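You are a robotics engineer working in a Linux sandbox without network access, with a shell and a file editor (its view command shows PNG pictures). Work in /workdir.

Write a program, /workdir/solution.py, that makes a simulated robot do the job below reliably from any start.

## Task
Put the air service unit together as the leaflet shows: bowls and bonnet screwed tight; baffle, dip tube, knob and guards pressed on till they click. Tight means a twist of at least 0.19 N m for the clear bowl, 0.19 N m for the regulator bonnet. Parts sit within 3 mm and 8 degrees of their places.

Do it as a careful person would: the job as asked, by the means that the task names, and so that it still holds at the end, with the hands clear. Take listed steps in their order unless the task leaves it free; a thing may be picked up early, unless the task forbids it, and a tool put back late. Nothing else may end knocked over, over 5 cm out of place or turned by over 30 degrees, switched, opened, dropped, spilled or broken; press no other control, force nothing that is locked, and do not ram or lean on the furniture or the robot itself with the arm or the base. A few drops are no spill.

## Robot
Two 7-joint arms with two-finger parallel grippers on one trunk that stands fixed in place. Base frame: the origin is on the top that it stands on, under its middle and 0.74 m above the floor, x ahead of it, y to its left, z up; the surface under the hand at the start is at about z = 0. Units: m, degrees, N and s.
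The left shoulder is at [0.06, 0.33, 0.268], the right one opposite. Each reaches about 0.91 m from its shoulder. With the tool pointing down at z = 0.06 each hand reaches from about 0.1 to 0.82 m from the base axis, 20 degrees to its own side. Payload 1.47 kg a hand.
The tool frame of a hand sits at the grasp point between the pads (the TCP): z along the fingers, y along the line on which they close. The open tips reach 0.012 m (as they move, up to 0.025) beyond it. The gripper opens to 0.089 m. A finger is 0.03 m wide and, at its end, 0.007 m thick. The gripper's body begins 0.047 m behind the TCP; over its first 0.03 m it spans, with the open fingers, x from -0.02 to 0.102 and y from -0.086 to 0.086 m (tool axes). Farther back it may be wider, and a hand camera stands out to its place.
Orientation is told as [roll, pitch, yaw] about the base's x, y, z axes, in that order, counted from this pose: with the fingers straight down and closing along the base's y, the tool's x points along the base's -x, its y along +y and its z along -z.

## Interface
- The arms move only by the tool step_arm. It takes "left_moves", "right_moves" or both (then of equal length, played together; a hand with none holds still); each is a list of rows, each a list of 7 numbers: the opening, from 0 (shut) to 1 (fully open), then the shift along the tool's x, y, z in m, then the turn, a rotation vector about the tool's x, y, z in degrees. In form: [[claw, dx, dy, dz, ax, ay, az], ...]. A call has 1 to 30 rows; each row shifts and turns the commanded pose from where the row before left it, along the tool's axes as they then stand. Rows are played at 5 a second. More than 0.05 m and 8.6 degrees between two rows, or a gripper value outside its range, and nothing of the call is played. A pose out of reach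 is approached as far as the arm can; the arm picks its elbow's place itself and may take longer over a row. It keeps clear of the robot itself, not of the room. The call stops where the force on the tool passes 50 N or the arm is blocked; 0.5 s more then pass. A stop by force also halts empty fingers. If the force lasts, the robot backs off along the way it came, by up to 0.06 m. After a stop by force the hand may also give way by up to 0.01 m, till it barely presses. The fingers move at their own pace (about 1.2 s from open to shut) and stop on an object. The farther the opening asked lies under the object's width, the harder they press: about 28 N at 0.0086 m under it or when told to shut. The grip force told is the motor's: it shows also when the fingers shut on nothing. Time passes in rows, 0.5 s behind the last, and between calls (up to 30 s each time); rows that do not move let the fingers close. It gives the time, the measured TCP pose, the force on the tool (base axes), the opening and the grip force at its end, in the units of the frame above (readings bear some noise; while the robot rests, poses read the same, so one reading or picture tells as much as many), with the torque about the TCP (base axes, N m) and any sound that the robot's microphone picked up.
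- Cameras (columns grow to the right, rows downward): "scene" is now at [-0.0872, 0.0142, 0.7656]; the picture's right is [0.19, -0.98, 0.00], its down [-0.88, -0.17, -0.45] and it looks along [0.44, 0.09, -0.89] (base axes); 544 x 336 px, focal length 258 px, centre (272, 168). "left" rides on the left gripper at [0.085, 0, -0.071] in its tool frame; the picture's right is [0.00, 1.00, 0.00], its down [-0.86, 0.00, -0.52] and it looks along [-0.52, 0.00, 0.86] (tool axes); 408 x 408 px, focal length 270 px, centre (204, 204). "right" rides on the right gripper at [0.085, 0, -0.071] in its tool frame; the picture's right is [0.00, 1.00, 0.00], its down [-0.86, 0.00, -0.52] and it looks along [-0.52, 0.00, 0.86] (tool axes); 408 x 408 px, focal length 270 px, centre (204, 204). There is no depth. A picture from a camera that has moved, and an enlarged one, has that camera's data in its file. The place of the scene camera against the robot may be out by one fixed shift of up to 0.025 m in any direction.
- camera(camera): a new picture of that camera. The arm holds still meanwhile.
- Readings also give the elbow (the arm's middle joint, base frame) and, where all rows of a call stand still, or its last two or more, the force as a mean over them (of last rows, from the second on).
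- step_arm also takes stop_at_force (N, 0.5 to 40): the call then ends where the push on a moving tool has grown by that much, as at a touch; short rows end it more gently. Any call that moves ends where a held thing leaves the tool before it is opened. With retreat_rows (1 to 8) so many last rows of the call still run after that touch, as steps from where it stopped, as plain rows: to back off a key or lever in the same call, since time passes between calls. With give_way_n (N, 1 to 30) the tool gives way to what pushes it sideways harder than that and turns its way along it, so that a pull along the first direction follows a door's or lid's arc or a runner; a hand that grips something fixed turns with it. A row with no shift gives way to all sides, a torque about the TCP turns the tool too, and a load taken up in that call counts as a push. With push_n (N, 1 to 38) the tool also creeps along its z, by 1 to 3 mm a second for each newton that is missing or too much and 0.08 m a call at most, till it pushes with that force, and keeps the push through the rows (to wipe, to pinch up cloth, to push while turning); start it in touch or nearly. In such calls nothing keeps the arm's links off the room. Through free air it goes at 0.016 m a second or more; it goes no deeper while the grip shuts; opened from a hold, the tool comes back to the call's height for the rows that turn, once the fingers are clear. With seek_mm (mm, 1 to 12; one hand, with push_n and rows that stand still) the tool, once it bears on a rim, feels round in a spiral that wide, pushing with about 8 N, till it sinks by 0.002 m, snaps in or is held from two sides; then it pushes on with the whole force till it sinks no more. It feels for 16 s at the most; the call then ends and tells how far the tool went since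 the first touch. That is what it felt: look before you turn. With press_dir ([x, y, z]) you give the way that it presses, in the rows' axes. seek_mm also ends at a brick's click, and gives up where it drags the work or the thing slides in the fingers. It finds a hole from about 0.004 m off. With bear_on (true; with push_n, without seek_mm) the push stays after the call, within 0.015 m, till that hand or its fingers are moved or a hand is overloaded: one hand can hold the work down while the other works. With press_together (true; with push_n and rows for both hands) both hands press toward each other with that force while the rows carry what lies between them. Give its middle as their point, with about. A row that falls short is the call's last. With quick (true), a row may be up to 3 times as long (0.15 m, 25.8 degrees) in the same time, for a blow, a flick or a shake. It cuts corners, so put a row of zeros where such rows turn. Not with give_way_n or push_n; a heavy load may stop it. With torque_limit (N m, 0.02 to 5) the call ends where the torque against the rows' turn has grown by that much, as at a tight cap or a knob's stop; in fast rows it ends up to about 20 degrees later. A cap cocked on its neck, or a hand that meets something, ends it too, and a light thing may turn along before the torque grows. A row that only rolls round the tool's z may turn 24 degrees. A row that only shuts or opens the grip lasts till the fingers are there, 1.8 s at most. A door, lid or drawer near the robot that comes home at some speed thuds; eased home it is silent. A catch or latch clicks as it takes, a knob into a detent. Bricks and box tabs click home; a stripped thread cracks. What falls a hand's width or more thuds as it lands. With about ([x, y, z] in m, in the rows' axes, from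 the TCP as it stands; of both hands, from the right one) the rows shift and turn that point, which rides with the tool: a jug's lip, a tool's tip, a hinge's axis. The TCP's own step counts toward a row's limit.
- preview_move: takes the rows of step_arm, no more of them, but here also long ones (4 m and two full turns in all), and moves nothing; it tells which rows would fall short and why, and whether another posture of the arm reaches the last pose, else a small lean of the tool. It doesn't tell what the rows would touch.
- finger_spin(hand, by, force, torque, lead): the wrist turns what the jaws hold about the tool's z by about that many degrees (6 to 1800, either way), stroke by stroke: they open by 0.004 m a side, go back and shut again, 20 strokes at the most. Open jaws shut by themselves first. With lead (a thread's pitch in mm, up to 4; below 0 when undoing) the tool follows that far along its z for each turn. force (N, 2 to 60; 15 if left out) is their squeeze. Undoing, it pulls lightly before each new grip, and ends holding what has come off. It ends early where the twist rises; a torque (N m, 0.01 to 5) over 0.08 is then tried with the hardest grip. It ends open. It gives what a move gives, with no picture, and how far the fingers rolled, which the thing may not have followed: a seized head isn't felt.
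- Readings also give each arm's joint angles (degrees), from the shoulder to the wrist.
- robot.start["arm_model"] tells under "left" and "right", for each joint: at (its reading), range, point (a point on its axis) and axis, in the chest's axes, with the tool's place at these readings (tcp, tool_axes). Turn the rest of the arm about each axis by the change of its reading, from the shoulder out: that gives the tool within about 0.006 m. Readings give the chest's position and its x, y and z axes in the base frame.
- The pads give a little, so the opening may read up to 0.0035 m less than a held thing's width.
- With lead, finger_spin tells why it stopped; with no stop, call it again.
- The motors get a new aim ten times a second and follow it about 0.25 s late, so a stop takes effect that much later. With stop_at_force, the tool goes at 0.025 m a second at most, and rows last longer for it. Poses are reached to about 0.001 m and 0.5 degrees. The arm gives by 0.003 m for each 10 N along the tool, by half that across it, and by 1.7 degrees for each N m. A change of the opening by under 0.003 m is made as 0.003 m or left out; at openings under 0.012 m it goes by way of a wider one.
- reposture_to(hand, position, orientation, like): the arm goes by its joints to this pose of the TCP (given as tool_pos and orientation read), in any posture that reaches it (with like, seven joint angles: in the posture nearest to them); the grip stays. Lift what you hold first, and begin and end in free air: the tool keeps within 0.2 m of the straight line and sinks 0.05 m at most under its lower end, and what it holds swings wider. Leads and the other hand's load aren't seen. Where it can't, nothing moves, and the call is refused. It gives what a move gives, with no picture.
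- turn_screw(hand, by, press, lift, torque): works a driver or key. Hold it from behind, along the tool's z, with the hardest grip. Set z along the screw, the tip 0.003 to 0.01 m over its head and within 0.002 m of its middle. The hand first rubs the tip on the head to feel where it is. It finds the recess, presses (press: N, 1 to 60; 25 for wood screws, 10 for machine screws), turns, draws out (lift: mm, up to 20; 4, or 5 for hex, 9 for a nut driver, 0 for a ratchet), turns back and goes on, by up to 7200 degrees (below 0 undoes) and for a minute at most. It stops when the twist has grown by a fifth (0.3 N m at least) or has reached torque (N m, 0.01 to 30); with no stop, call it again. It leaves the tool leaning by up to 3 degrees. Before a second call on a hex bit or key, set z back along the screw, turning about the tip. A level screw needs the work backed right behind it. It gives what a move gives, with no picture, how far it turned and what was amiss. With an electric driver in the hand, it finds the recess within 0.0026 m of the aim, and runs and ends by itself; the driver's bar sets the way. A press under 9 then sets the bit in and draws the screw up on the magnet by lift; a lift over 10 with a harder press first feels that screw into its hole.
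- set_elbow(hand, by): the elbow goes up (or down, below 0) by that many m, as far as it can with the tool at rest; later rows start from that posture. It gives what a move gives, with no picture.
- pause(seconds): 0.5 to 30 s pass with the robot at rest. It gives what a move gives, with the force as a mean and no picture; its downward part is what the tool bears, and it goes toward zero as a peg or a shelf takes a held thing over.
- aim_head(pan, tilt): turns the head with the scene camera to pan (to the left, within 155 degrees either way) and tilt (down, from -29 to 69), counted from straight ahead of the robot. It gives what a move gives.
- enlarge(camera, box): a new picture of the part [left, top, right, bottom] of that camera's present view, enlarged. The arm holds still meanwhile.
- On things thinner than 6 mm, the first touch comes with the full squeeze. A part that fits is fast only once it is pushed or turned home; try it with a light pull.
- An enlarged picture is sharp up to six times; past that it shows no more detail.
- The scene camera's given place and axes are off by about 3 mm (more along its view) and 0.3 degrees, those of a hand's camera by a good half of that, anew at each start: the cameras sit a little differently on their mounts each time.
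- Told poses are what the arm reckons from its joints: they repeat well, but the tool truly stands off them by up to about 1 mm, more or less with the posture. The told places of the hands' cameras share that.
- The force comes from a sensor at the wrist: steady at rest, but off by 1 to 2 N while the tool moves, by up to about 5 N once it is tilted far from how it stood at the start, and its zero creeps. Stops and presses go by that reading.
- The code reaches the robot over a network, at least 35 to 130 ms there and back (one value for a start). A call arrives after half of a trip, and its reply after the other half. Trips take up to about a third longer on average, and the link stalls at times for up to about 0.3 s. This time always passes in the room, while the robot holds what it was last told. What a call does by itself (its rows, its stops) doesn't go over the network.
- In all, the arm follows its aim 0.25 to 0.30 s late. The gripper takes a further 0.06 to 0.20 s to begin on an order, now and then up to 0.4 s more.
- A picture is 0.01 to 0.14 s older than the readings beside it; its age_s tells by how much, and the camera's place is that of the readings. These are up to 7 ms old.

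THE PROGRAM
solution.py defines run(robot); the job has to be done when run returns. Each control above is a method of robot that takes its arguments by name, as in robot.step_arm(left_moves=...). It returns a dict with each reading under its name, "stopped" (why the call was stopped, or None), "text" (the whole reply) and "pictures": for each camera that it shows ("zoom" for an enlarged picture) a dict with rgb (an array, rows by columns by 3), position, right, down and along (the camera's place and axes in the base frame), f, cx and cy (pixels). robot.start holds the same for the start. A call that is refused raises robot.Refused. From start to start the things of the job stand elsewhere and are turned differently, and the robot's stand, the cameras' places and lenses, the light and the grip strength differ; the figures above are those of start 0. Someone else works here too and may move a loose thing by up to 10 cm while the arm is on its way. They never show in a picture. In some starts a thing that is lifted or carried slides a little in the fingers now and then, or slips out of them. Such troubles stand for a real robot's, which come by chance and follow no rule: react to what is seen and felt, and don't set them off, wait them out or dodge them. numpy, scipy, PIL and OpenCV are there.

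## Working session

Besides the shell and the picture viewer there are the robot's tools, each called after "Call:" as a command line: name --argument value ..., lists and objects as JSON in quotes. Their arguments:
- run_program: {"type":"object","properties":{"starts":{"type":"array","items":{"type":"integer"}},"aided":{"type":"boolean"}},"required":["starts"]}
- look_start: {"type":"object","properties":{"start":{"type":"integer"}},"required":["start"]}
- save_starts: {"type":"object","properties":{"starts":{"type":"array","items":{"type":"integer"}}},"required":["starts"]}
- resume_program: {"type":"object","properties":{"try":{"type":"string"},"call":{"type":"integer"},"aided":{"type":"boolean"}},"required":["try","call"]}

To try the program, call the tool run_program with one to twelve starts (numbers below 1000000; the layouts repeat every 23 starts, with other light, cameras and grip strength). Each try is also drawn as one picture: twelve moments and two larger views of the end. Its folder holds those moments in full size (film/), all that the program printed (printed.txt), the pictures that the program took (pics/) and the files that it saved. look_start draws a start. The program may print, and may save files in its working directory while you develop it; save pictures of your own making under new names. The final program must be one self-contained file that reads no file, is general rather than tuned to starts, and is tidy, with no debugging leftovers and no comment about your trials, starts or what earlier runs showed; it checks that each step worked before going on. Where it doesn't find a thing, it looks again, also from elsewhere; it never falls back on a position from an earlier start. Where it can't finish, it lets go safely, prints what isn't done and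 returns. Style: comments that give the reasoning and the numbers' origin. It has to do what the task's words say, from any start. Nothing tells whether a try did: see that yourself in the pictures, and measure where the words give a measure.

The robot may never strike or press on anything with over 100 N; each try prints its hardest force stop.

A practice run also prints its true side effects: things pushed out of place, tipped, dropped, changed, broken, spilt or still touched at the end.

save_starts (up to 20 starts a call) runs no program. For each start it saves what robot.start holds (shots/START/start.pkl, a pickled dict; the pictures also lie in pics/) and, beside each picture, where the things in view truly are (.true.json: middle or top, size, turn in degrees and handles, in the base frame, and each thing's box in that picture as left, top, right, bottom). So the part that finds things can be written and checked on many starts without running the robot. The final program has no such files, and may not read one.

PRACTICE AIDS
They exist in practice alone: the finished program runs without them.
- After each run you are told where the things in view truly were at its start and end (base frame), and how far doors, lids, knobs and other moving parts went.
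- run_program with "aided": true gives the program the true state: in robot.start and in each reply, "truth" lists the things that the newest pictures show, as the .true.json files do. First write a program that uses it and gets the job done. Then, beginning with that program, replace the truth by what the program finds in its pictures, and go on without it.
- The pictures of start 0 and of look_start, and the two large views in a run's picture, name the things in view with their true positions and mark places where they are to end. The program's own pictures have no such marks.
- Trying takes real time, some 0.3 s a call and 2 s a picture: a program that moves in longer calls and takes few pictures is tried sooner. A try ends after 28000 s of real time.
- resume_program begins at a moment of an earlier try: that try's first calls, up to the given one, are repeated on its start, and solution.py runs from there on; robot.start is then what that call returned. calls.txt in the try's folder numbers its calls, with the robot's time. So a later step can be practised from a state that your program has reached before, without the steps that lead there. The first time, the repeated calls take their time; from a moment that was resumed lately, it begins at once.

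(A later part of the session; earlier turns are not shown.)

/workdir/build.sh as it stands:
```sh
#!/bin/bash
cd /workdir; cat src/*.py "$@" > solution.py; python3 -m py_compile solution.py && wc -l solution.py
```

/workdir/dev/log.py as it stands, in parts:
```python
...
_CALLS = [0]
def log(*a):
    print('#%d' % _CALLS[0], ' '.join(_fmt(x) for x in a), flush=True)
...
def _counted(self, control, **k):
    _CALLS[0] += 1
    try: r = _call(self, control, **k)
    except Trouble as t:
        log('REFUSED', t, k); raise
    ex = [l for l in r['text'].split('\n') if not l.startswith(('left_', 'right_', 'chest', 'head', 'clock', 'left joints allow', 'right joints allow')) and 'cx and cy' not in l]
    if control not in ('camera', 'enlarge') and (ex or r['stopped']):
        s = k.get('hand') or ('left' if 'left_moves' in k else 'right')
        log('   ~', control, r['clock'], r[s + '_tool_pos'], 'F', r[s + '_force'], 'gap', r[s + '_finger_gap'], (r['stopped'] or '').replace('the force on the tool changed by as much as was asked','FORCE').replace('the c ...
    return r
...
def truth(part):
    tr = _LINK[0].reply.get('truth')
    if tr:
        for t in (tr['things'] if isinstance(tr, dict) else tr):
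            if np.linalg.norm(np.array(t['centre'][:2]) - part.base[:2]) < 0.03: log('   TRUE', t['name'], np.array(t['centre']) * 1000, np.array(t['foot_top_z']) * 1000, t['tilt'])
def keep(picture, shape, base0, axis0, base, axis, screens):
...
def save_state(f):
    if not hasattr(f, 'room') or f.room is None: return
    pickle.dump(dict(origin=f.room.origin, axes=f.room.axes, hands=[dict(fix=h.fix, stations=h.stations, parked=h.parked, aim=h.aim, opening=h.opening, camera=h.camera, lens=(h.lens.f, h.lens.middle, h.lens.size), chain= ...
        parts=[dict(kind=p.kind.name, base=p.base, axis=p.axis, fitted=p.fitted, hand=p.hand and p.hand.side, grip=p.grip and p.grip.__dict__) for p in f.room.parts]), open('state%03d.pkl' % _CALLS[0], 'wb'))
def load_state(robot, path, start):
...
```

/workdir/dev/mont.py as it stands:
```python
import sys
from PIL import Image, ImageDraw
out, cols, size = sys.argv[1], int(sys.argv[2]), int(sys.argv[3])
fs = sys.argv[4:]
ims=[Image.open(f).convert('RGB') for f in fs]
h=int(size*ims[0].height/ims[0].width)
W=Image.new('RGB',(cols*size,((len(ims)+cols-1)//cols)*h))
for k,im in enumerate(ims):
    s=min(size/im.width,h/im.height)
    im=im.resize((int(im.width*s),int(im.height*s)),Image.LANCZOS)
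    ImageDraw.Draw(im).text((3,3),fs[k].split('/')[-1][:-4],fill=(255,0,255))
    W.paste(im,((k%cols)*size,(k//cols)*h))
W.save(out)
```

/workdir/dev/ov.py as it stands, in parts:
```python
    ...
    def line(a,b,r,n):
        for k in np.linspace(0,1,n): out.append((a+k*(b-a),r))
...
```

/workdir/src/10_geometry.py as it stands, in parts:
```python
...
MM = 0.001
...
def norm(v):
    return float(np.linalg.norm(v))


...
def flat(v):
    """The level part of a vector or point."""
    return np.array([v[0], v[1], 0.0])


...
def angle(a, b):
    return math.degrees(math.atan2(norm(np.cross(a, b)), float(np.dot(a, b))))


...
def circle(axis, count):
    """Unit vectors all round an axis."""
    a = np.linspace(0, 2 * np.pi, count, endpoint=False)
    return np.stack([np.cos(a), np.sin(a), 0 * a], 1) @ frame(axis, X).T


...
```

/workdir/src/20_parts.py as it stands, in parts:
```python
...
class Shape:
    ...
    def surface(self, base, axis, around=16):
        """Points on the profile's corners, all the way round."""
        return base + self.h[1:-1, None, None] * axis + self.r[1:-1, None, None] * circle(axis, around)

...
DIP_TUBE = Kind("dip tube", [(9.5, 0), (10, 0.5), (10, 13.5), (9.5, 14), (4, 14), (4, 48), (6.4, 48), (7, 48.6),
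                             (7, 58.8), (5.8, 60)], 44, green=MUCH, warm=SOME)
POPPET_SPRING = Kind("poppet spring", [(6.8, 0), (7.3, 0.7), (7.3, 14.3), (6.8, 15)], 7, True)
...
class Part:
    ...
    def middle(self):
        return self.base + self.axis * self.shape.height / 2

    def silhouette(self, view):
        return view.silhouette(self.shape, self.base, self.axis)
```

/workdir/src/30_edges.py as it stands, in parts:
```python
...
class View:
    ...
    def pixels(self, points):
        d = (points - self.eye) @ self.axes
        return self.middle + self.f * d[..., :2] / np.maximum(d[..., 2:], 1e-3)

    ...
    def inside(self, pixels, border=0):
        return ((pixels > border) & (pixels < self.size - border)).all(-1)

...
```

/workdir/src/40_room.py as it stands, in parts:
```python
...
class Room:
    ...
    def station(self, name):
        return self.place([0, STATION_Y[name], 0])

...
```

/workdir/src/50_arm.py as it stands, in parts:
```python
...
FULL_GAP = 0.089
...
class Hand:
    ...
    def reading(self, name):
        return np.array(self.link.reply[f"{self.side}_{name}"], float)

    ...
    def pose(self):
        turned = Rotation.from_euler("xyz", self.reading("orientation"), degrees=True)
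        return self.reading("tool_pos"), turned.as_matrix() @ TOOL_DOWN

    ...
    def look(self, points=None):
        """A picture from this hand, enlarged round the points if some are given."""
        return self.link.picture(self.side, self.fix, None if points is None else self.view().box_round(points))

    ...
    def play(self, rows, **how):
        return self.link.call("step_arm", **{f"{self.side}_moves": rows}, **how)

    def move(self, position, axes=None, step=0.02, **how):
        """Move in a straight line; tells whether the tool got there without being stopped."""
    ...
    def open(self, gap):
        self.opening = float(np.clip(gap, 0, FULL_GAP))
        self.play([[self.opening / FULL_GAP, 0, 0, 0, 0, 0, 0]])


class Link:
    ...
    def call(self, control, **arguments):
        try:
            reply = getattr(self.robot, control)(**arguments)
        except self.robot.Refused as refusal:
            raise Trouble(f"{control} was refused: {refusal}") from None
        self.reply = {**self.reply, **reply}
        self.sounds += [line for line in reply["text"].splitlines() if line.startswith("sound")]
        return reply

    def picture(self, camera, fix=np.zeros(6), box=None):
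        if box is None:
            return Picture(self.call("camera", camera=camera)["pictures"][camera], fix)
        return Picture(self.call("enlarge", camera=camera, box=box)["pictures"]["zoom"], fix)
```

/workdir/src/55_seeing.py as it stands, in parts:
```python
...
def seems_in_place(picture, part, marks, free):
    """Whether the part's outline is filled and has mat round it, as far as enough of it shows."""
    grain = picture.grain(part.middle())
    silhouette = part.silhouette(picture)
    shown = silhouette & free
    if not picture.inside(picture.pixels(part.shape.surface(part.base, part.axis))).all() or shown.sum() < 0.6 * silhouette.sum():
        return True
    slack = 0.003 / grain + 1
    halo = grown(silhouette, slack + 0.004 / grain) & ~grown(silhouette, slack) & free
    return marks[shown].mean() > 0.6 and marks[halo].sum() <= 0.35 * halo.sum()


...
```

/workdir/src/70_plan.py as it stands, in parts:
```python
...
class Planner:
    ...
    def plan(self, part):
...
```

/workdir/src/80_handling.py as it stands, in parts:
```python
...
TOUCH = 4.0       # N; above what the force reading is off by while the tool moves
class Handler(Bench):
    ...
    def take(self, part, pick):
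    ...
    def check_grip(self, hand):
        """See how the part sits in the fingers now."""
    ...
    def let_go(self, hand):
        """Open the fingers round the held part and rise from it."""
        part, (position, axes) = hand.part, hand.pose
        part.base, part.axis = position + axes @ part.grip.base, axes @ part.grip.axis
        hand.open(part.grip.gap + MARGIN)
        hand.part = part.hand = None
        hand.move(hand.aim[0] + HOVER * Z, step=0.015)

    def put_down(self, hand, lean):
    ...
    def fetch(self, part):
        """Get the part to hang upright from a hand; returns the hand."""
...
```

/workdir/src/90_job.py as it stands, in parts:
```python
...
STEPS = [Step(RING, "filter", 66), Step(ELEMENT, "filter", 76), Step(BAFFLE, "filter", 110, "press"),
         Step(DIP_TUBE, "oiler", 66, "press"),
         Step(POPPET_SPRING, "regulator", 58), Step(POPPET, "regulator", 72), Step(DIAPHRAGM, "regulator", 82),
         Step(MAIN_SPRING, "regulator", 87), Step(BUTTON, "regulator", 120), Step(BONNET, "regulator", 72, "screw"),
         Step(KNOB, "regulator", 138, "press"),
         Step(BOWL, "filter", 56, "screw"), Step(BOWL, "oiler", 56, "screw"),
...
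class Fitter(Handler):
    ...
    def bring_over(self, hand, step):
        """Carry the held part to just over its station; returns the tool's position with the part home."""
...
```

View /workdir/pics/m0.png

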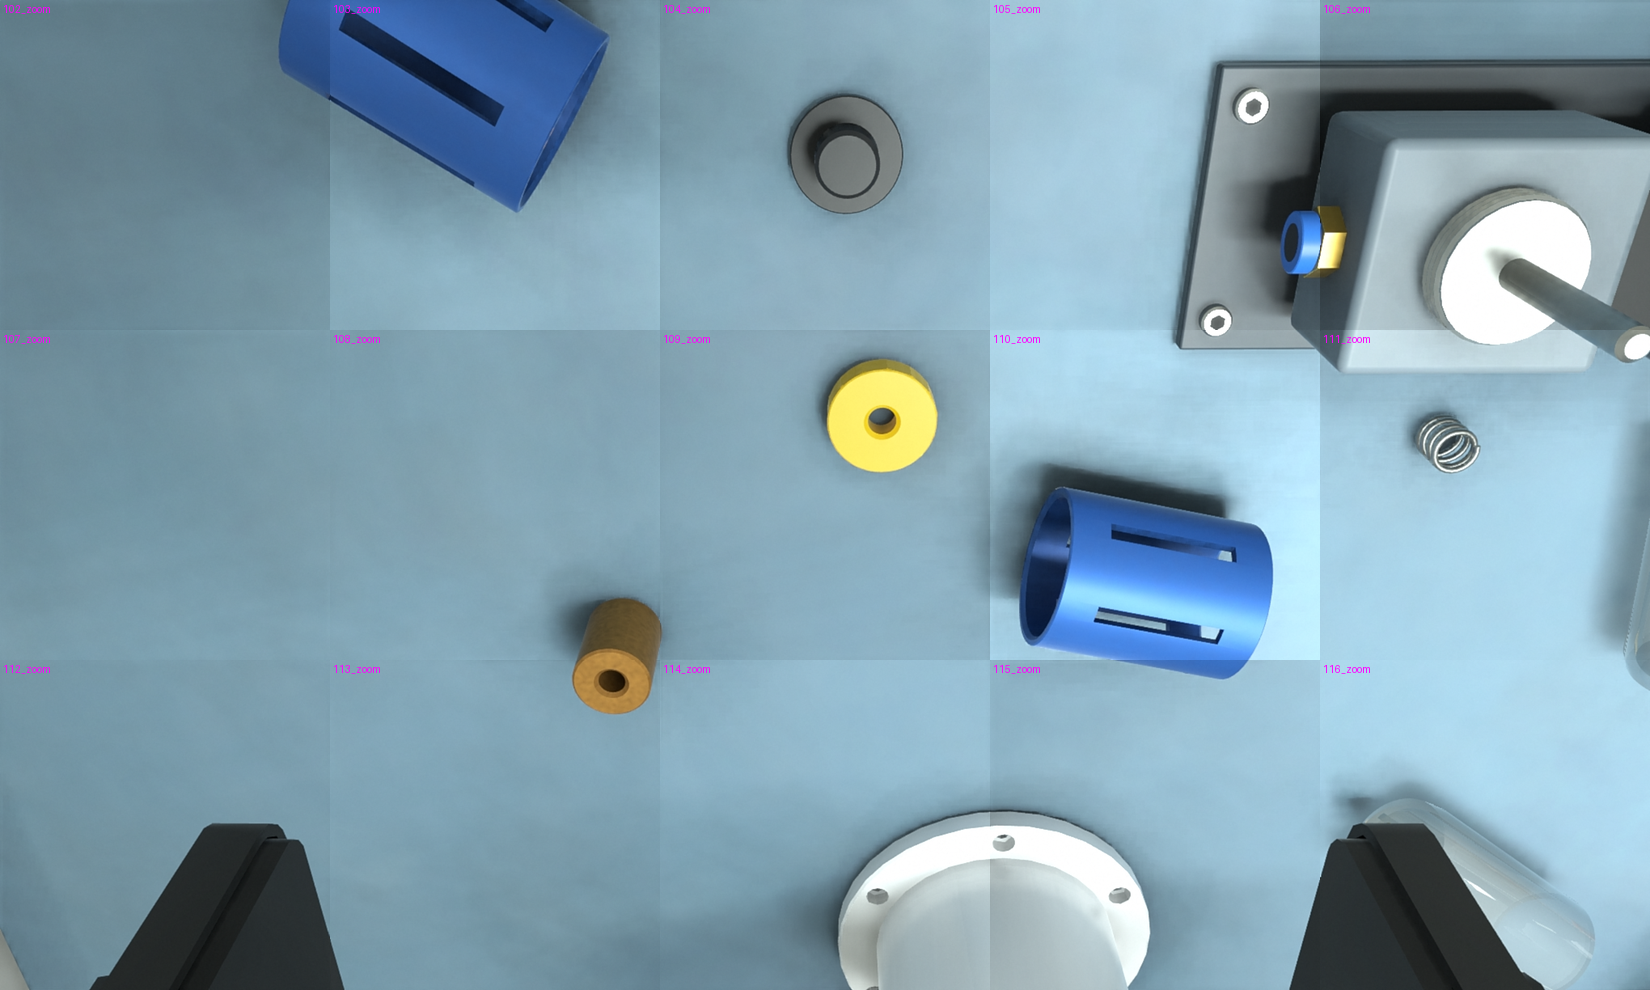

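```bash
cd /workdir && python3 - <<'E'
import re
p='src/50_arm.py'; s=open(p).read()
s=s.replace('''        self.sounds += [line for line in reply["text"].splitlines() if line.startswith("sound")]
''','''        if reply.get("heard"):
            self.sounds.append(str(reply["heard"]))
''')
open(p,'w').write(s)
p='src/55_seeing.py'; s=open(p).read()
s=s.replace('''    if not picture.inside(picture.pixels(part.shape.surface(part.base, part.axis))).all() or shown.sum() < 0.6 * silhouette.sum():
        return True
''','''    if (not picture.inside(picture.pixels(part.shape.surface(part.base, part.axis))).all()
            or shown.sum() < 0.6 * silhouette.sum() or angle(picture.eye - part.middle(), Z) > 55):
        return True
''')
open(p,'w').write(s)
E
cat > dev/e8.py <<'E'
def run(robot):
    f=load_state(robot,'012_start1/state103',1); _CALLS[0]=131
    b=f.room.parts[2]; b.base=f.room.station('filter')+0.11*Z; b.fitted=True
    for h in f.hands: h.aim=h.pose
    part=[p for p in f.room.parts if p.kind is DIP_TUBE][0]
    pick=f.planner.plan(part); hand=pick.hand
    mv=hand.move
    def slow(pos,axes=None,**k):
        if hand.part is None: return mv(pos,axes,**k)
        for i in range(6):
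            mv(hand.aim[0]+0.015*Z,step=0.005); f.check_grip(hand)
    hand.move=slow
    f.take(part,pick)
    hand.move=mv
    f.put_down(hand,pick.lean_down)
    hand.look(part.middle()+0.05*circle(Z,8)); truth(part)
    save_state(f)
E
./build.sh dev/log.py dev/e8.py
```

```text
1684 solution.py
```

Call:
resume_program --try "013_start1" --call 131 --aided true

```text
start 1: the program ran to its end; ended at 171 s after 30 calls; force stops 0; side effects: none; picture: runs/014_start1/film.png
truly, at the start (base frame, m): swirl ring middle [0.444, 0.126, 0.005], turned 136.0 degrees; filter element middle [0.231, 0.245, 0.017], turned -8.0 degrees; poppet spring middle [0.49, -0.34, 0.008], turned -66.0 degrees; brass poppet middle [0.368, -0.414, 0.009], turned 42.0 degrees; regulator diaphragm middle [0.261, 0.074, 0.01], turned 53.0 degrees; main spring middle [0.11, -0.014, 0.018], turned -66.0 degrees; spring button middle [0.423, -0.122, 0.006], turned -125.0 degrees; filter baffle middle [0.386, 0.337, 0.009], turned 111.0 degrees; clear bowl middle [0.419, 0.024, 0.022], turned 75.0 degrees; bowl guard middle [0.472, 0.22, 0.026], turned -63.0 degrees; clear bowl middle [0.234, -0.068, 0.022], turned -67.0 degrees; bowl guard middle [0.237, 0.17, 0.026], turned -128.0 degrees; regulator knob middle [0.431, -0.25, 0.011], turned -159.0 degrees; dip tube middle [0.427, -0.344, 0.009], turned -119.0 degrees; leaflet middle [0.627, -0.06, 0.133], turned -90.0 degrees
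truly, at the end (base frame, m): swirl ring middle [0.347, 0.028, 0.071], turned 137.0 degrees; filter element middle [0.348, 0.028, 0.093], turned -72.0 degrees; brass poppet middle [0.368, -0.414, 0.009], turned 42.0 degrees; regulator diaphragm middle [0.261, 0.074, 0.01], turned 53.0 degrees; main spring middle [0.11, -0.014, 0.018], turned -66.0 degrees; spring button middle [0.423, -0.122, 0.006], turned -125.0 degrees; filter baffle middle [0.348, 0.028, 0.119], turned 112.0 degrees; clear bowl middle [0.419, 0.024, 0.022], turned 75.0 degrees; bowl guard middle [0.472, 0.22, 0.026], turned -63.0 degrees; clear bowl middle [0.234, -0.068, 0.022], turned -67.0 degrees; bowl guard middle [0.237, 0.17, 0.026], turned -128.0 degrees; regulator knob middle [0.431, -0.25, 0.011], turned -159.0 degrees; dip tube middle [0.477, -0.461, 0.03], turned 101.0 degrees; stroke adjuster middle [0.368, -0.745, 0.036], turned -90.0 degrees; inlet cap middle [0.288, -0.75, 0.015], turned -90.0 degrees; air elbow middle [0.374, -0.805, 0.026], turned -90.0 degrees
#136 measure dip tube [-0.4672, 0.1707, 0.0] 0.1839 0.9772 [442.05, -318.49, 11.08]
#138 measure dip tube [-0.3137, -0.4408, 0.0] 0.0068 0.9692 [441.73, -318.93, 11.08]
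#140 gripped dip tube 14.1000 14.0000 23.5 [0.3572, 0.5034, -0.1777] [-0.3, -0.1, -0.3]
#142 in hand dip tube [0.6286, -0.4402, -0.063] 0.7426 0.5876 14.1000
#144 in hand dip tube [-0.0254, -0.0776, 0.4786] 0.4573 0.5399 14.1000
#146 in hand dip tube [-0.0253, -0.0633, 0.4111] 0.5882 0.4717 14.1000
#148 in hand dip tube [0.0242, -0.3044, 0.5742] 0.6715 0.5469 14.1000
#150 in hand dip tube [0.0771, -0.2411, 0.6118] 0.6362 0.5233 14.1000
#152 in hand dip tube [-0.2552, -0.1231, 0.5424] 0.3205 0.5446 14.1000
#153 in hand dip tube [-0.2087, -0.1732, 0.4381] 0.3118 0.5502 14.1000
#156 in hand dip tube [-0.73, -0.04, 2.81] 0.4814 0.6103 14.1000
#158    ~ step_arm 168.4000 [0.4778, -0.4363, 0.0554] F [0.3, -0.4, 0.5] gap 0.0141 stopped in row 10 (right hand): FORCE; cmd lies on the row's line, as far along as the tool got []
#158 put down dip tube [0.45, -0.5, 1.48] [0.3, -0.4, 0.5]
#161    TRUE dip tube [477.0, -461.0, 30.0] [0.0, 60.0] 0
```

```bash
cd /workdir && ls runs/014_start1 runs/014_start1/pics | tr '\n' ' '; python3 dev/mont.py pics/m0.png 4 400 runs/014_start1/k142.png runs/014_start1/k153.png runs/014_start1/k156.png runs/014_start1/pics/*161*.png
```

```text
runs/014_start1: calls.txt film film.png k142.pkl k142.png k144.pkl k144.png k146.pkl k146.png k148.pkl k148.png k150.pkl k150.png k152.pkl k152.png k153.pkl k153.png k156.pkl k156.png pics printed.txt solution.py state161.pkl  runs/014_start1/pics: 154_left.json 154_left.png 159_right.json 159_right.png 160_zoom.json 160_zoom.png 162_zoom.json 162_zoom.png 167_zoom.json 167_zoom.png 169_zoom.json 169_zoom.png 171_zoom.json 171_zoom.png 173_zoom.json 173_zoom.png 176_zoom.json 176_zoom.png 178_zoom.json 178_zoom.png 179_zoom.json 179_zoom.png 182_zoom.json 182_zoom.png 188_zoom.json 188_zoom.png Traceback (most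 recent call last):
  File "/workdir/dev/mont.py", line 5, in <module>
    ims=[Image.open(f).convert('RGB') for f in fs]
         ~~~~~~~~~~^^^
    fp = builtins.open(filename, "rb")
FileNotFoundError: [Errno 2] No such file or directory: 'runs/014_start1/pics/*161*.png'
```

View /workdir/pics/m0.png

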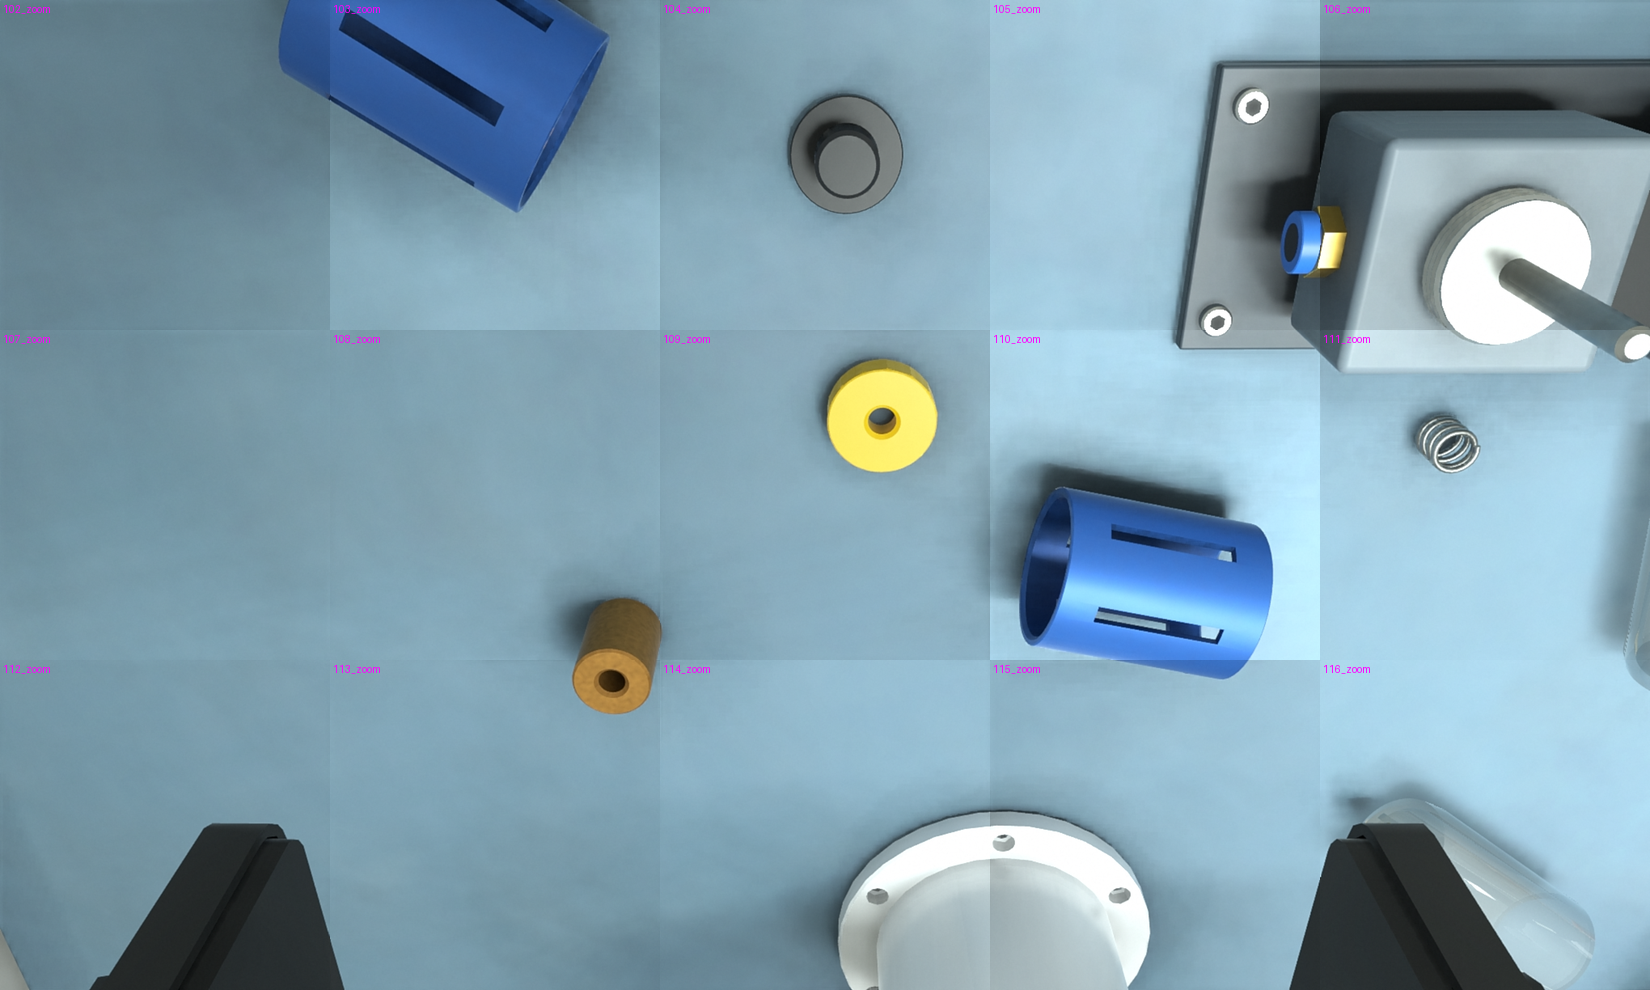

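```bash
cd /workdir && python3 dev/mont.py pics/m0.png 4 400 runs/014_start1/k142.png runs/014_start1/k153.png runs/014_start1/k156.png runs/014_start1/pics/188_zoom.png && echo ok
```

```text
ok
```

View /workdir/pics/m0.png

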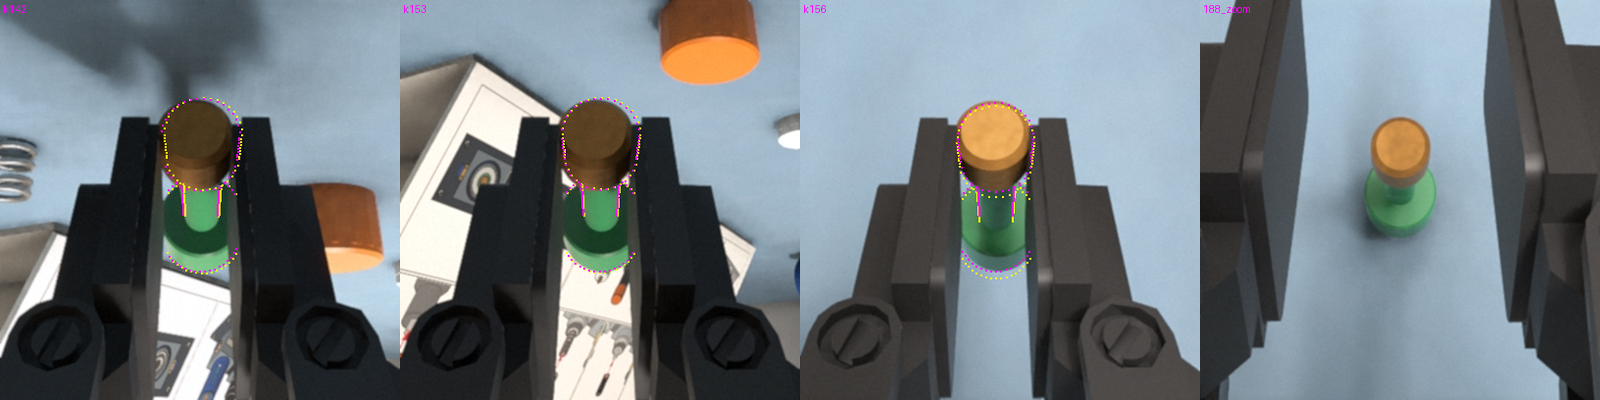

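```bash
cd /workdir && cat > dev/e9.py <<'E'
def still(hand,n=1): return [[hand.opening/FULL_GAP,0,0,0,0,0,0]]*n
def put(f,step):
    part = next(part for part in f.room.parts if part.kind is step.kind and not part.fitted)
    hand=f.fetch(part); home=f.bring_over(hand,step)
    bottom = home[2] if step.kind is not POPPET_SPRING else home[2] + 0.0185
    hand.move(flat(home) + (hand.aim[0][2] - 0.02) * Z, step=0.005, stop_at_force=TOUCH)
    hand.move(flat(home) + (bottom - (0.004 if step.kind is not POPPET_SPRING else 0)) * Z, step=0.002, stop_at_force=TOUCH)
    log("lowered", part.kind.name, (hand.pose[0] - home) * 1000, hand.reading("force"), hand.reading("moment"))
    def tr():
        part.base=hand.pose[0]; hand.look(part.base+0.05*circle(Z,8)); truth(part)
    tr()
    if hand.pose[0][2]>bottom+0.002 or step.how=='press':
        r=hand.play(still(hand,5),push_n=8,seek_mm=3); log('seek',(hand.pose[0]-home)*1000,hand.reading('force'))
        r=hand.play(still(hand,2)); log('after',(hand.pose[0]-home)*1000,hand.reading('force'))
        tr()
    if step.how=='press':
        for n in (14,20,26,32,38):
            r=hand.play(still(hand,10),push_n=n); log(n,(hand.pose[0]-home)*1000,hand.reading('force'),r.get('heard'))
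            if r.get('heard'): break
        r=hand.play(still(hand,2)); log('after',(hand.pose[0]-home)*1000,hand.reading('force'))
    hand.aim=hand.pose[0],hand.aim[1]
    if step.how=='screw': return hand,home
    f.let_go(hand)
    part.base, part.axis, part.fitted = f.room.station(step.station) + step.seat * MM * Z, Z, True
    hand.look(part.middle() + 0.05 * circle(Z, 8)); truth(part)
def run(robot):
    f=load_state(robot,'014_start1/state161',1)
    try:
        for s in STEPS[3:10]:
            put(f,s); save_state(f)
    except Trouble as t: log('TROUBLE',t)
E
python3 - <<'E'
p='/workdir/dev/log.py'; s=open(p).read()
s=s.replace("if np.linalg.norm(np.array(t['centre'][:2]) - part.base[:2]) < 0.03: log('   TRUE', t['name'], np.array(t['centre']) * 1000, np.array(t['foot_top_z']) * 1000, t['tilt'])",
"if np.linalg.norm(np.array(t['centre'][:2]) - part.base[:2]) < 0.03 and part.kind.name.split()[-1] in t['name']: log('   TRUE', t['name'], np.array(t['centre']) * 1000, np.array(t['foot_top_z']) * 1000, t['tilt'], t['yaw'])")
s=s.replace("[e[:260] for e in ex if e != r['stopped']])","[e[:330] for e in ex if e != r['stopped']])").replace(".replace('the commanded pose now','cmd')[:130]",".replace('the commanded pose now','cmd').replace('; cmd lies on the row\\'s line, as far along as the tool got','').replace('stopped in row','row')[:230]")
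open(p,'w').write(s)
E
./build.sh dev/log.py dev/e9.py
```

```text
1698 solution.py
```

Call:
resume_program --try "014_start1" --call 161 --aided true

```text
start 1: the program ran to its end; ended at 433 s after 176 calls; force stops 0; side effects: su bonnet is still touched; picture: runs/015_start1/film.png
truly, at the start (base frame, m): swirl ring middle [0.444, 0.126, 0.005], turned 136.0 degrees; filter element middle [0.231, 0.245, 0.017], turned -8.0 degrees; poppet spring middle [0.49, -0.34, 0.008], turned -66.0 degrees; brass poppet middle [0.368, -0.414, 0.009], turned 42.0 degrees; regulator diaphragm middle [0.261, 0.074, 0.01], turned 53.0 degrees; main spring middle [0.11, -0.014, 0.018], turned -66.0 degrees; spring button middle [0.423, -0.122, 0.006], turned -125.0 degrees; filter baffle middle [0.386, 0.337, 0.009], turned 111.0 degrees; clear bowl middle [0.419, 0.024, 0.022], turned 75.0 degrees; bowl guard middle [0.472, 0.22, 0.026], turned -63.0 degrees; clear bowl middle [0.234, -0.068, 0.022], turned -67.0 degrees; bowl guard middle [0.237, 0.17, 0.026], turned -128.0 degrees; regulator knob middle [0.431, -0.25, 0.011], turned -159.0 degrees; dip tube middle [0.427, -0.344, 0.009], turned -119.0 degrees; leaflet middle [0.627, -0.06, 0.133], turned -90.0 degrees
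truly, at the end (base frame, m): filter element middle [0.348, 0.028, 0.093], turned -72.0 degrees; filter baffle middle [0.348, 0.028, 0.119], turned 112.0 degrees; clear bowl middle [0.419, 0.024, 0.022], turned 75.0 degrees; bowl guard middle [0.472, 0.22, 0.026], turned -63.0 degrees; clear bowl middle [0.234, -0.068, 0.022], turned -67.0 degrees; bowl guard middle [0.237, 0.17, 0.026], turned -128.0 degrees; regulator bonnet middle [0.201, -0.5, 0.111], turned 22.0 degrees; regulator knob middle [0.431, -0.25, 0.011], turned -159.0 degrees; dip tube middle [0.348, -0.148, 0.096], turned 155.0 degrees; spring cup middle [0.223, -0.75, 0.006], turned -90.0 degrees; stem packing middle [0.158, -0.75, 0.006], turned -90.0 degrees; inlet cap middle [0.288, -0.75, 0.015], turned -90.0 degrees; stroke adjuster middle [0.368, -0.745, 0.036], turned -90.0 degrees; closing spring middle [0.223, -0.815, 0.013], turned -90.0 degrees; carbide seat middle [0.158, -0.815, 0.009], turned -90.0 degrees; air elbow middle [0.374, -0.805, 0.026], turned -90.0 degrees
0
#288    TRUE main spring [348.0, -60.0, 105.0] [87.0, 123.0] 0 -21.0000
#288 plan spring button left 0.1141 0 None [0.0, 0.0, 27.55] 26.0000 [51.2, 27.85, 0.0, 98.1, 0.0, 54.05, 36.19]
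#292 measure spring button [-1.76, 1.14, 0.0] 0.0000 1.0000 [422.83, -122.43, -0.0]
#294 measure spring button [-0.0476, -0.0402, 0.0] 0.0000 1.0000 [422.78, -122.47, -0.0]
#296 gripped spring button 26.0000 26.0000 22.0 [-0.4777, 0.6665, -0.3544] [-0.1, 0.8, -0.2]
#298 in hand spring button [-0.5165, 0.3702, 0.4149] 1.8328 0.3321 26.0000
#301 in hand spring button [-1.7, 0.57, 1.19] 3.8902 0.8115 26.0000
#303    ~ step_arm 379.2000 [0.3469, -0.0602, 0.1487] F [0.0, 0.8, 0.3] gap 0.0260 row 9 (left hand): FORCE []
#303 lowered spring button [0.6, -0.03, 1.51] [0.0, 0.8, 0.3] [-0.07, -0.01, 0.0]
#304    TRUE spring button [348.0, -61.0, 127.0] [122.0, 133.0] 0 -111.0000
#307    TRUE spring button [348.0, -60.0, 123.0] [117.0, 128.0] 0 -110.0000
#307 plan bonnet right 0.8930 -30 -30 [6.67, 0.0, 7.01] 50.0000 [-32.73, -22.51, 0.0, 156.59, -13.99, 73.49, -20.32]
#312 measure bonnet [0.165, -0.1165, -0.0] 1.2006 0.7832 [197.29, -478.86, 27.51]
#314 measure bonnet [-0.2459, 0.2129, 0.0] 0.2978 0.9484 [197.05, -478.64, 27.51]
#316 gripped bonnet 49.9000 50.0000 22.1 [0.1165, -0.0209, 0.1868] [0.2, 0.1, 0.2]
#318 in hand bonnet [0.05, 1.06, 0.24] 3.0947 0.9825 49.9000
#320 in hand bonnet [-0.1495, -0.9926, 0.254] 1.2871 1.0000 49.9000
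#322    ~ step_arm 409.5000 [0.18, -0.5302, 0.0369] F [-0.3, -0.6, 0.3] gap 0.0499 row 10 (right hand): FORCE []
#322 put down bonnet [0.2875, 0.7404, -0.1881] [-0.3, -0.6, 0.3]
#324 plan bonnet left 1.6421 60 -39 [29.51, 0.0, 50.71] 35.0000 [72.57, 63.8, 0.0, 55.07, 76.35, 40.97, -100.68]
#330 measure bonnet [2.79, -1.11, -0.0] 0.8689 0.8391 [181.7, -533.17, 27.51]
#332 measure bonnet [-0.2587, -0.374, 0.0] 0.0004 0.8176 [181.45, -533.55, 27.51]
#334 gripped bonnet 34.8000 35.0000 21.1 [0.4567, -0.1455, -0.2053] [0.6, 0.7, -0.1]
#336 in hand bonnet [0.8479, 0.8468, -0.3234] 1.0950 0.8182 34.8000
#337 REFUSED reposture_to was refused: it found no way there; nothing moved {'hand': 'left', 'position': [0.2929230967459448, -0.47251482987927684, 0.14808540621525693], 'orientation': [6.3611093629270335e-15, -38.99999999999999, -60.00000000000001], 'like': [75.07187440418119, 60.77826466449691, 0.0, 53.039400333091166, -19.356901471725877, 29.566532338275056, -151.19275328147998]}
#337 TROUBLE reposture_to was refused: it found no way there; nothing moved
```

```bash
cd /workdir && grep -v "measure\|plan " runs/015_start1/printed.txt | cut -c1-330 | head -64
```

```text
#169 gripped dip tube 14.1000 14.0000 19.6 [-0.1617, -0.7147, -0.6636] [-0.1, -0.2, 0.0]
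#171 in hand dip tube [0.0374, -0.2763, 0.247] 0.2424 0.6844 14.1000
#173 in hand dip tube [0.3518, 0.332, 0.2501] 0.0296 0.7304 14.1000
#175    ~ step_arm 190.2000 [0.3496, -0.1505, 0.136] F [-0.3, -0.3, 0.7] gap 0.0141 row 15 (right hand): FORCE []
#175 lowered dip tube [0.43, -0.05, 1.18] [-0.3, -0.3, 0.7] [0.03, 0.0, 0.01]
#176    TRUE dip tube [349.0, -149.0, 97.0] [67.0, 128.0] 1 146.0000
#177    ~ step_arm 207.5000 [0.351, -0.1511, 0.1328] F [-1.5, 1.9, 5.7] gap 0.0136  ['the right tool went since the first touch: [0.0011, -0.0013, -0.0031]']
#177 seek [1.83, -0.65, -2.02] [-1.5, 1.9, 5.7]
#178 after [1.83, -0.75, -2.02] [-1.8, 1.7, 5.7]
#179    TRUE dip tube [349.0, -149.0, 97.0] [67.0, 128.0] 3 155.0000
#180 14 [2.03, -0.55, -2.22] [-4.3, 0.6, 12.6] None
#181 20 [2.73, -0.65, -4.32] [-7.1, 0.0, 19.0] None
#182    ~ step_arm 216.3000 [0.3516, -0.152, 0.1136] F [-6.0, -2.5, 18.8] gap 0.0132  ['heard: snap']
#182 26 [2.43, -1.55, -21.22] [-6.0, -2.5, 18.8] snap
#183 after [2.43, -1.55, -21.32] [-5.9, -2.4, 18.5]
#186    TRUE dip tube [348.0, -148.0, 96.0] [66.0, 126.0] 0 155.0000
#194 gripped poppet spring 14.3000 14.6000 20.0 [0.5102, 0.2375, -0.3737] [-0.1, -0.2, 0.3]
#196 in hand poppet spring [-1.05, -0.16, 1.69] 4.7084 0.4000 14.3000
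#198 in hand poppet spring [0.2976, -0.1526, -0.874] 4.5454 0.3318 14.3000
#200    ~ step_arm 240.0000 [0.3497, -0.0611, 0.1103] F [1.1, -0.5, -0.4] gap 0.0143 row 8 (right hand): FORCE []
#200 lowered poppet spring [1.06, 0.29, 20.18] [1.1, -0.5, -0.4] [0.03, -0.03, -0.01]
#201    TRUE poppet spring [347.0, -60.0, 85.0] [78.0, 93.0] 0 -5.0000
#204    TRUE poppet spring [348.0, -60.0, 64.0] [56.0, 71.0] 0 6.0000
#212 gripped poppet 5.9000 6.0000 25.7 [0.7241, 0.0806, 0.0283] [-0.1, -0.2, 0.0]
#214 in hand poppet [-0.6878, -0.4295, 0.5275] 1.3395 0.3750 5.9000
#217 in hand poppet [-0.4988, -0.5978, 0.2067] 1.5619 0.5556 5.9000
#219    ~ step_arm 263.1000 [0.3488, -0.0612, 0.1166] F [-0.7, -0.3, 0.3] gap 0.0059 row 9 (right hand): FORCE []
#219 lowered poppet [-0.05, -0.03, 8.38] [-0.7, -0.3, 0.3] [0.04, 0.02, -0.01]
#220    TRUE poppet spring [348.0, -60.0, 64.0] [56.0, 71.0] 0 6.0000
#220    TRUE brass poppet [349.0, -60.0, 90.0] [81.0, 99.0] 1 42.0000
#221 seek [-0.95, 0.47, -1.12] [0.0, -0.3, 0.9]
#222 after [-0.85, 0.57, -1.12] [0.0, -0.3, 0.6]
#223    TRUE brass poppet [348.0, -60.0, 80.0] [71.0, 89.0] 1 42.0000
#226    TRUE brass poppet [348.0, -60.0, 80.0] [71.0, 89.0] 0 42.0000
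#235 gripped diaphragm 10.3000 14.0000 13.4 [-0.4379, -0.8732, -0.4636] [-0.1, -0.1, -0.1]
#237 in hand diaphragm [-0.74, -0.05, 1.04] 2.0284 0.2640 10.3000
#240 in hand diaphragm [-0.6129, -0.158, 0.8899] 3.1667 0.3804 10.3000
#242    ~ step_arm 293.6000 [0.3488, -0.0613, 0.119] F [-0.6, -0.4, 0.5] gap 0.0103 row 10 (right hand): FORCE []
#242 lowered diaphragm [0.02, 0.61, 4.98] [-0.6, -0.4, 0.5] [0.02, 0.02, 0.0]
#243    TRUE regulator diaphragm [349.0, -60.0, 96.0] [87.0, 106.0] 0 23.0000
#244 seek [-2.68, 0.91, -0.22] [0.4, -0.6, 0.5]
#245 after [-2.68, 1.01, -0.22] [0.9, -0.8, 0.0]
#246    TRUE regulator diaphragm [347.0, -59.0, 92.0] [82.0, 101.0] 0 24.0000
#249    TRUE regulator diaphragm [347.0, -60.0, 92.0] [82.0, 101.0] 0 24.0000
#258 gripped main spring 20.9000 20.8000 21.1 [-0.2213, 0.4375, -0.2006] [0.0, 0.5, 0.2]
#260 in hand main spring [-0.22, 0.56, -3.04] 12.9888 0.6494 20.9000
#263 in hand main spring [-0.73, 0.26, 1.52] 2.4844 0.8858 20.9000
#265    ~ step_arm 333.6000 [0.1209, -0.1181, 0.045] F [0.4, 0.5, -0.1] gap 0.0209 row 10 (left hand): FORCE []
#265 put down main spring [0.095, 0.1055, -0.0979] [0.4, 0.5, -0.1]
#275 gripped main spring 20.9000 20.8000 21.3 [-0.2262, -0.0416, -0.5822] [0.2, 0.3, 0.2]
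#277 in hand main spring [-0.88, 0.67, 1.73] 1.4569 0.9342 20.9000
#279 in hand main spring [-1.23, -0.13, 1.83] 2.0273 0.9075 20.9000
#281    ~ step_arm 354.2000 [0.3465, -0.0605, 0.1385] F [-0.2, 0.8, -0.1] gap 0.0209 row 8 (left hand): FORCE []
#281 lowered main spring [-0.28, -0.18, 12.41] [-0.2, 0.8, -0.1] [-0.09, -0.01, 0.0]
#282    TRUE main spring [348.0, -60.0, 117.0] [99.0, 135.0] 0 -21.0000
#283 seek [0.3178, -0.3809, -0.692] [0.3, 0.7, 1.7]
#284 after [0.3178, -0.3809, -0.592] [0.2, 0.3, 2.0]
#285    TRUE main spring [348.0, -60.0, 105.0] [87.0, 123.0] 0 -21.0000
#288    TRUE main spring [348.0, -60.0, 105.0] [87.0, 123.0] 0 -21.0000
#296 gripped spring button 26.0000 26.0000 22.0 [-0.4777, 0.6665, -0.3544] [-0.1, 0.8, -0.2]
#298 in hand spring button [-0.5165, 0.3702, 0.4149] 1.8328 0.3321 26.0000
#301 in hand spring button [-1.7, 0.57, 1.19] 3.8902 0.8115 26.0000
#303    ~ step_arm 379.2000 [0.3469, -0.0602, 0.1487] F [0.0, 0.8, 0.3] gap 0.0260 row 9 (left hand): FORCE []
#303 lowered spring button [0.6, -0.03, 1.51] [0.0, 0.8, 0.3] [-0.07, -0.01, 0.0]
```

```bash
cd /workdir && python3 dev/mont.py pics/m0.png 6 280 runs/015_start1/k{171,173,196,198,214,217,237,240,260,263,277,279,298,301,318,320,336}.png runs/012_start1/k075.png && echo ok; grep "measure" runs/015_start1/printed.txt | cut -c1-100
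```

```text
ok
#165 measure dip tube [-0.34, -2.37, 0.0] 0.0000 0.9636 [477.38, -462.99, 0.0]
#167 measure dip tube [-0.114, 0.407, 0.0] 0.0000 0.9583 [477.26, -462.59, 0.0]
#190 measure poppet spring [0.1149, -0.9335, 0.0] 0.0000 0.7760 [491.1, -342.12, -0.0]
#192 measure poppet spring [-0.3082, -0.2141, 0.0] 0.0000 0.7123 [490.79, -342.34, -0.0]
#208 measure poppet [-0.3395, -0.346, 0.0] 0.0000 0.8894 [368.44, -415.67, 0.0]
#210 measure poppet [-0.1646, 0.2858, 0.0] 0.0000 0.9000 [368.28, -415.38, 0.0]
#221    ~ step_arm 266.1000 [0.3479, -0.0607, 0.1071] F [0.0, -0.3, 0.9] gap 0.0059 row 5 (right han
#231 measure diaphragm [2.5, -0.85, 0.0] 0.0000 0.6951 [262.02, 72.7, 0.0]
#233 measure diaphragm [-0.4791, 0.4729, 0.0] 0.0000 0.7113 [261.54, 73.17, 0.0]
#244    ~ step_arm 302.6000 [0.3461, -0.061, 0.1138] F [0.4, -0.6, 0.5] gap 0.0141 row 5 (right hand
#254 measure main spring [-2.04, 0.95, 0.0] 0.0000 0.7665 [109.12, -14.67, -0.0]
#256 measure main spring [-0.1973, -0.1668, 0.0] 0.0000 0.7004 [108.92, -14.84, -0.0]
#271 measure main spring [0.1113, 0.0054, 0.0] 0.0000 0.7490 [117.17, -120.23, 0.0]
#273 measure main spring [0.1611, -0.2333, 0.0] 0.0000 0.8022 [117.33, -120.46, 0.0]
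#283    ~ step_arm 357.0000 [0.3471, -0.0607, 0.1254] F [0.3, 0.7, 1.7] gap 0.0209 row 5 (left hand)
#292 measure spring button [-1.76, 1.14, 0.0] 0.0000 1.0000 [422.83, -122.43, -0.0]
#294 measure spring button [-0.0476, -0.0402, 0.0] 0.0000 1.0000 [422.78, -122.47, -0.0]
#312 measure bonnet [0.165, -0.1165, -0.0] 1.2006 0.7832 [197.29, -478.86, 27.51]
#314 measure bonnet [-0.2459, 0.2129, 0.0] 0.2978 0.9484 [197.05, -478.64, 27.51]
#330 measure bonnet [2.79, -1.11, -0.0] 0.8689 0.8391 [181.7, -533.17, 27.51]
#332 measure bonnet [-0.2587, -0.374, 0.0] 0.0004 0.8176 [181.45, -533.55, 27.51]
```

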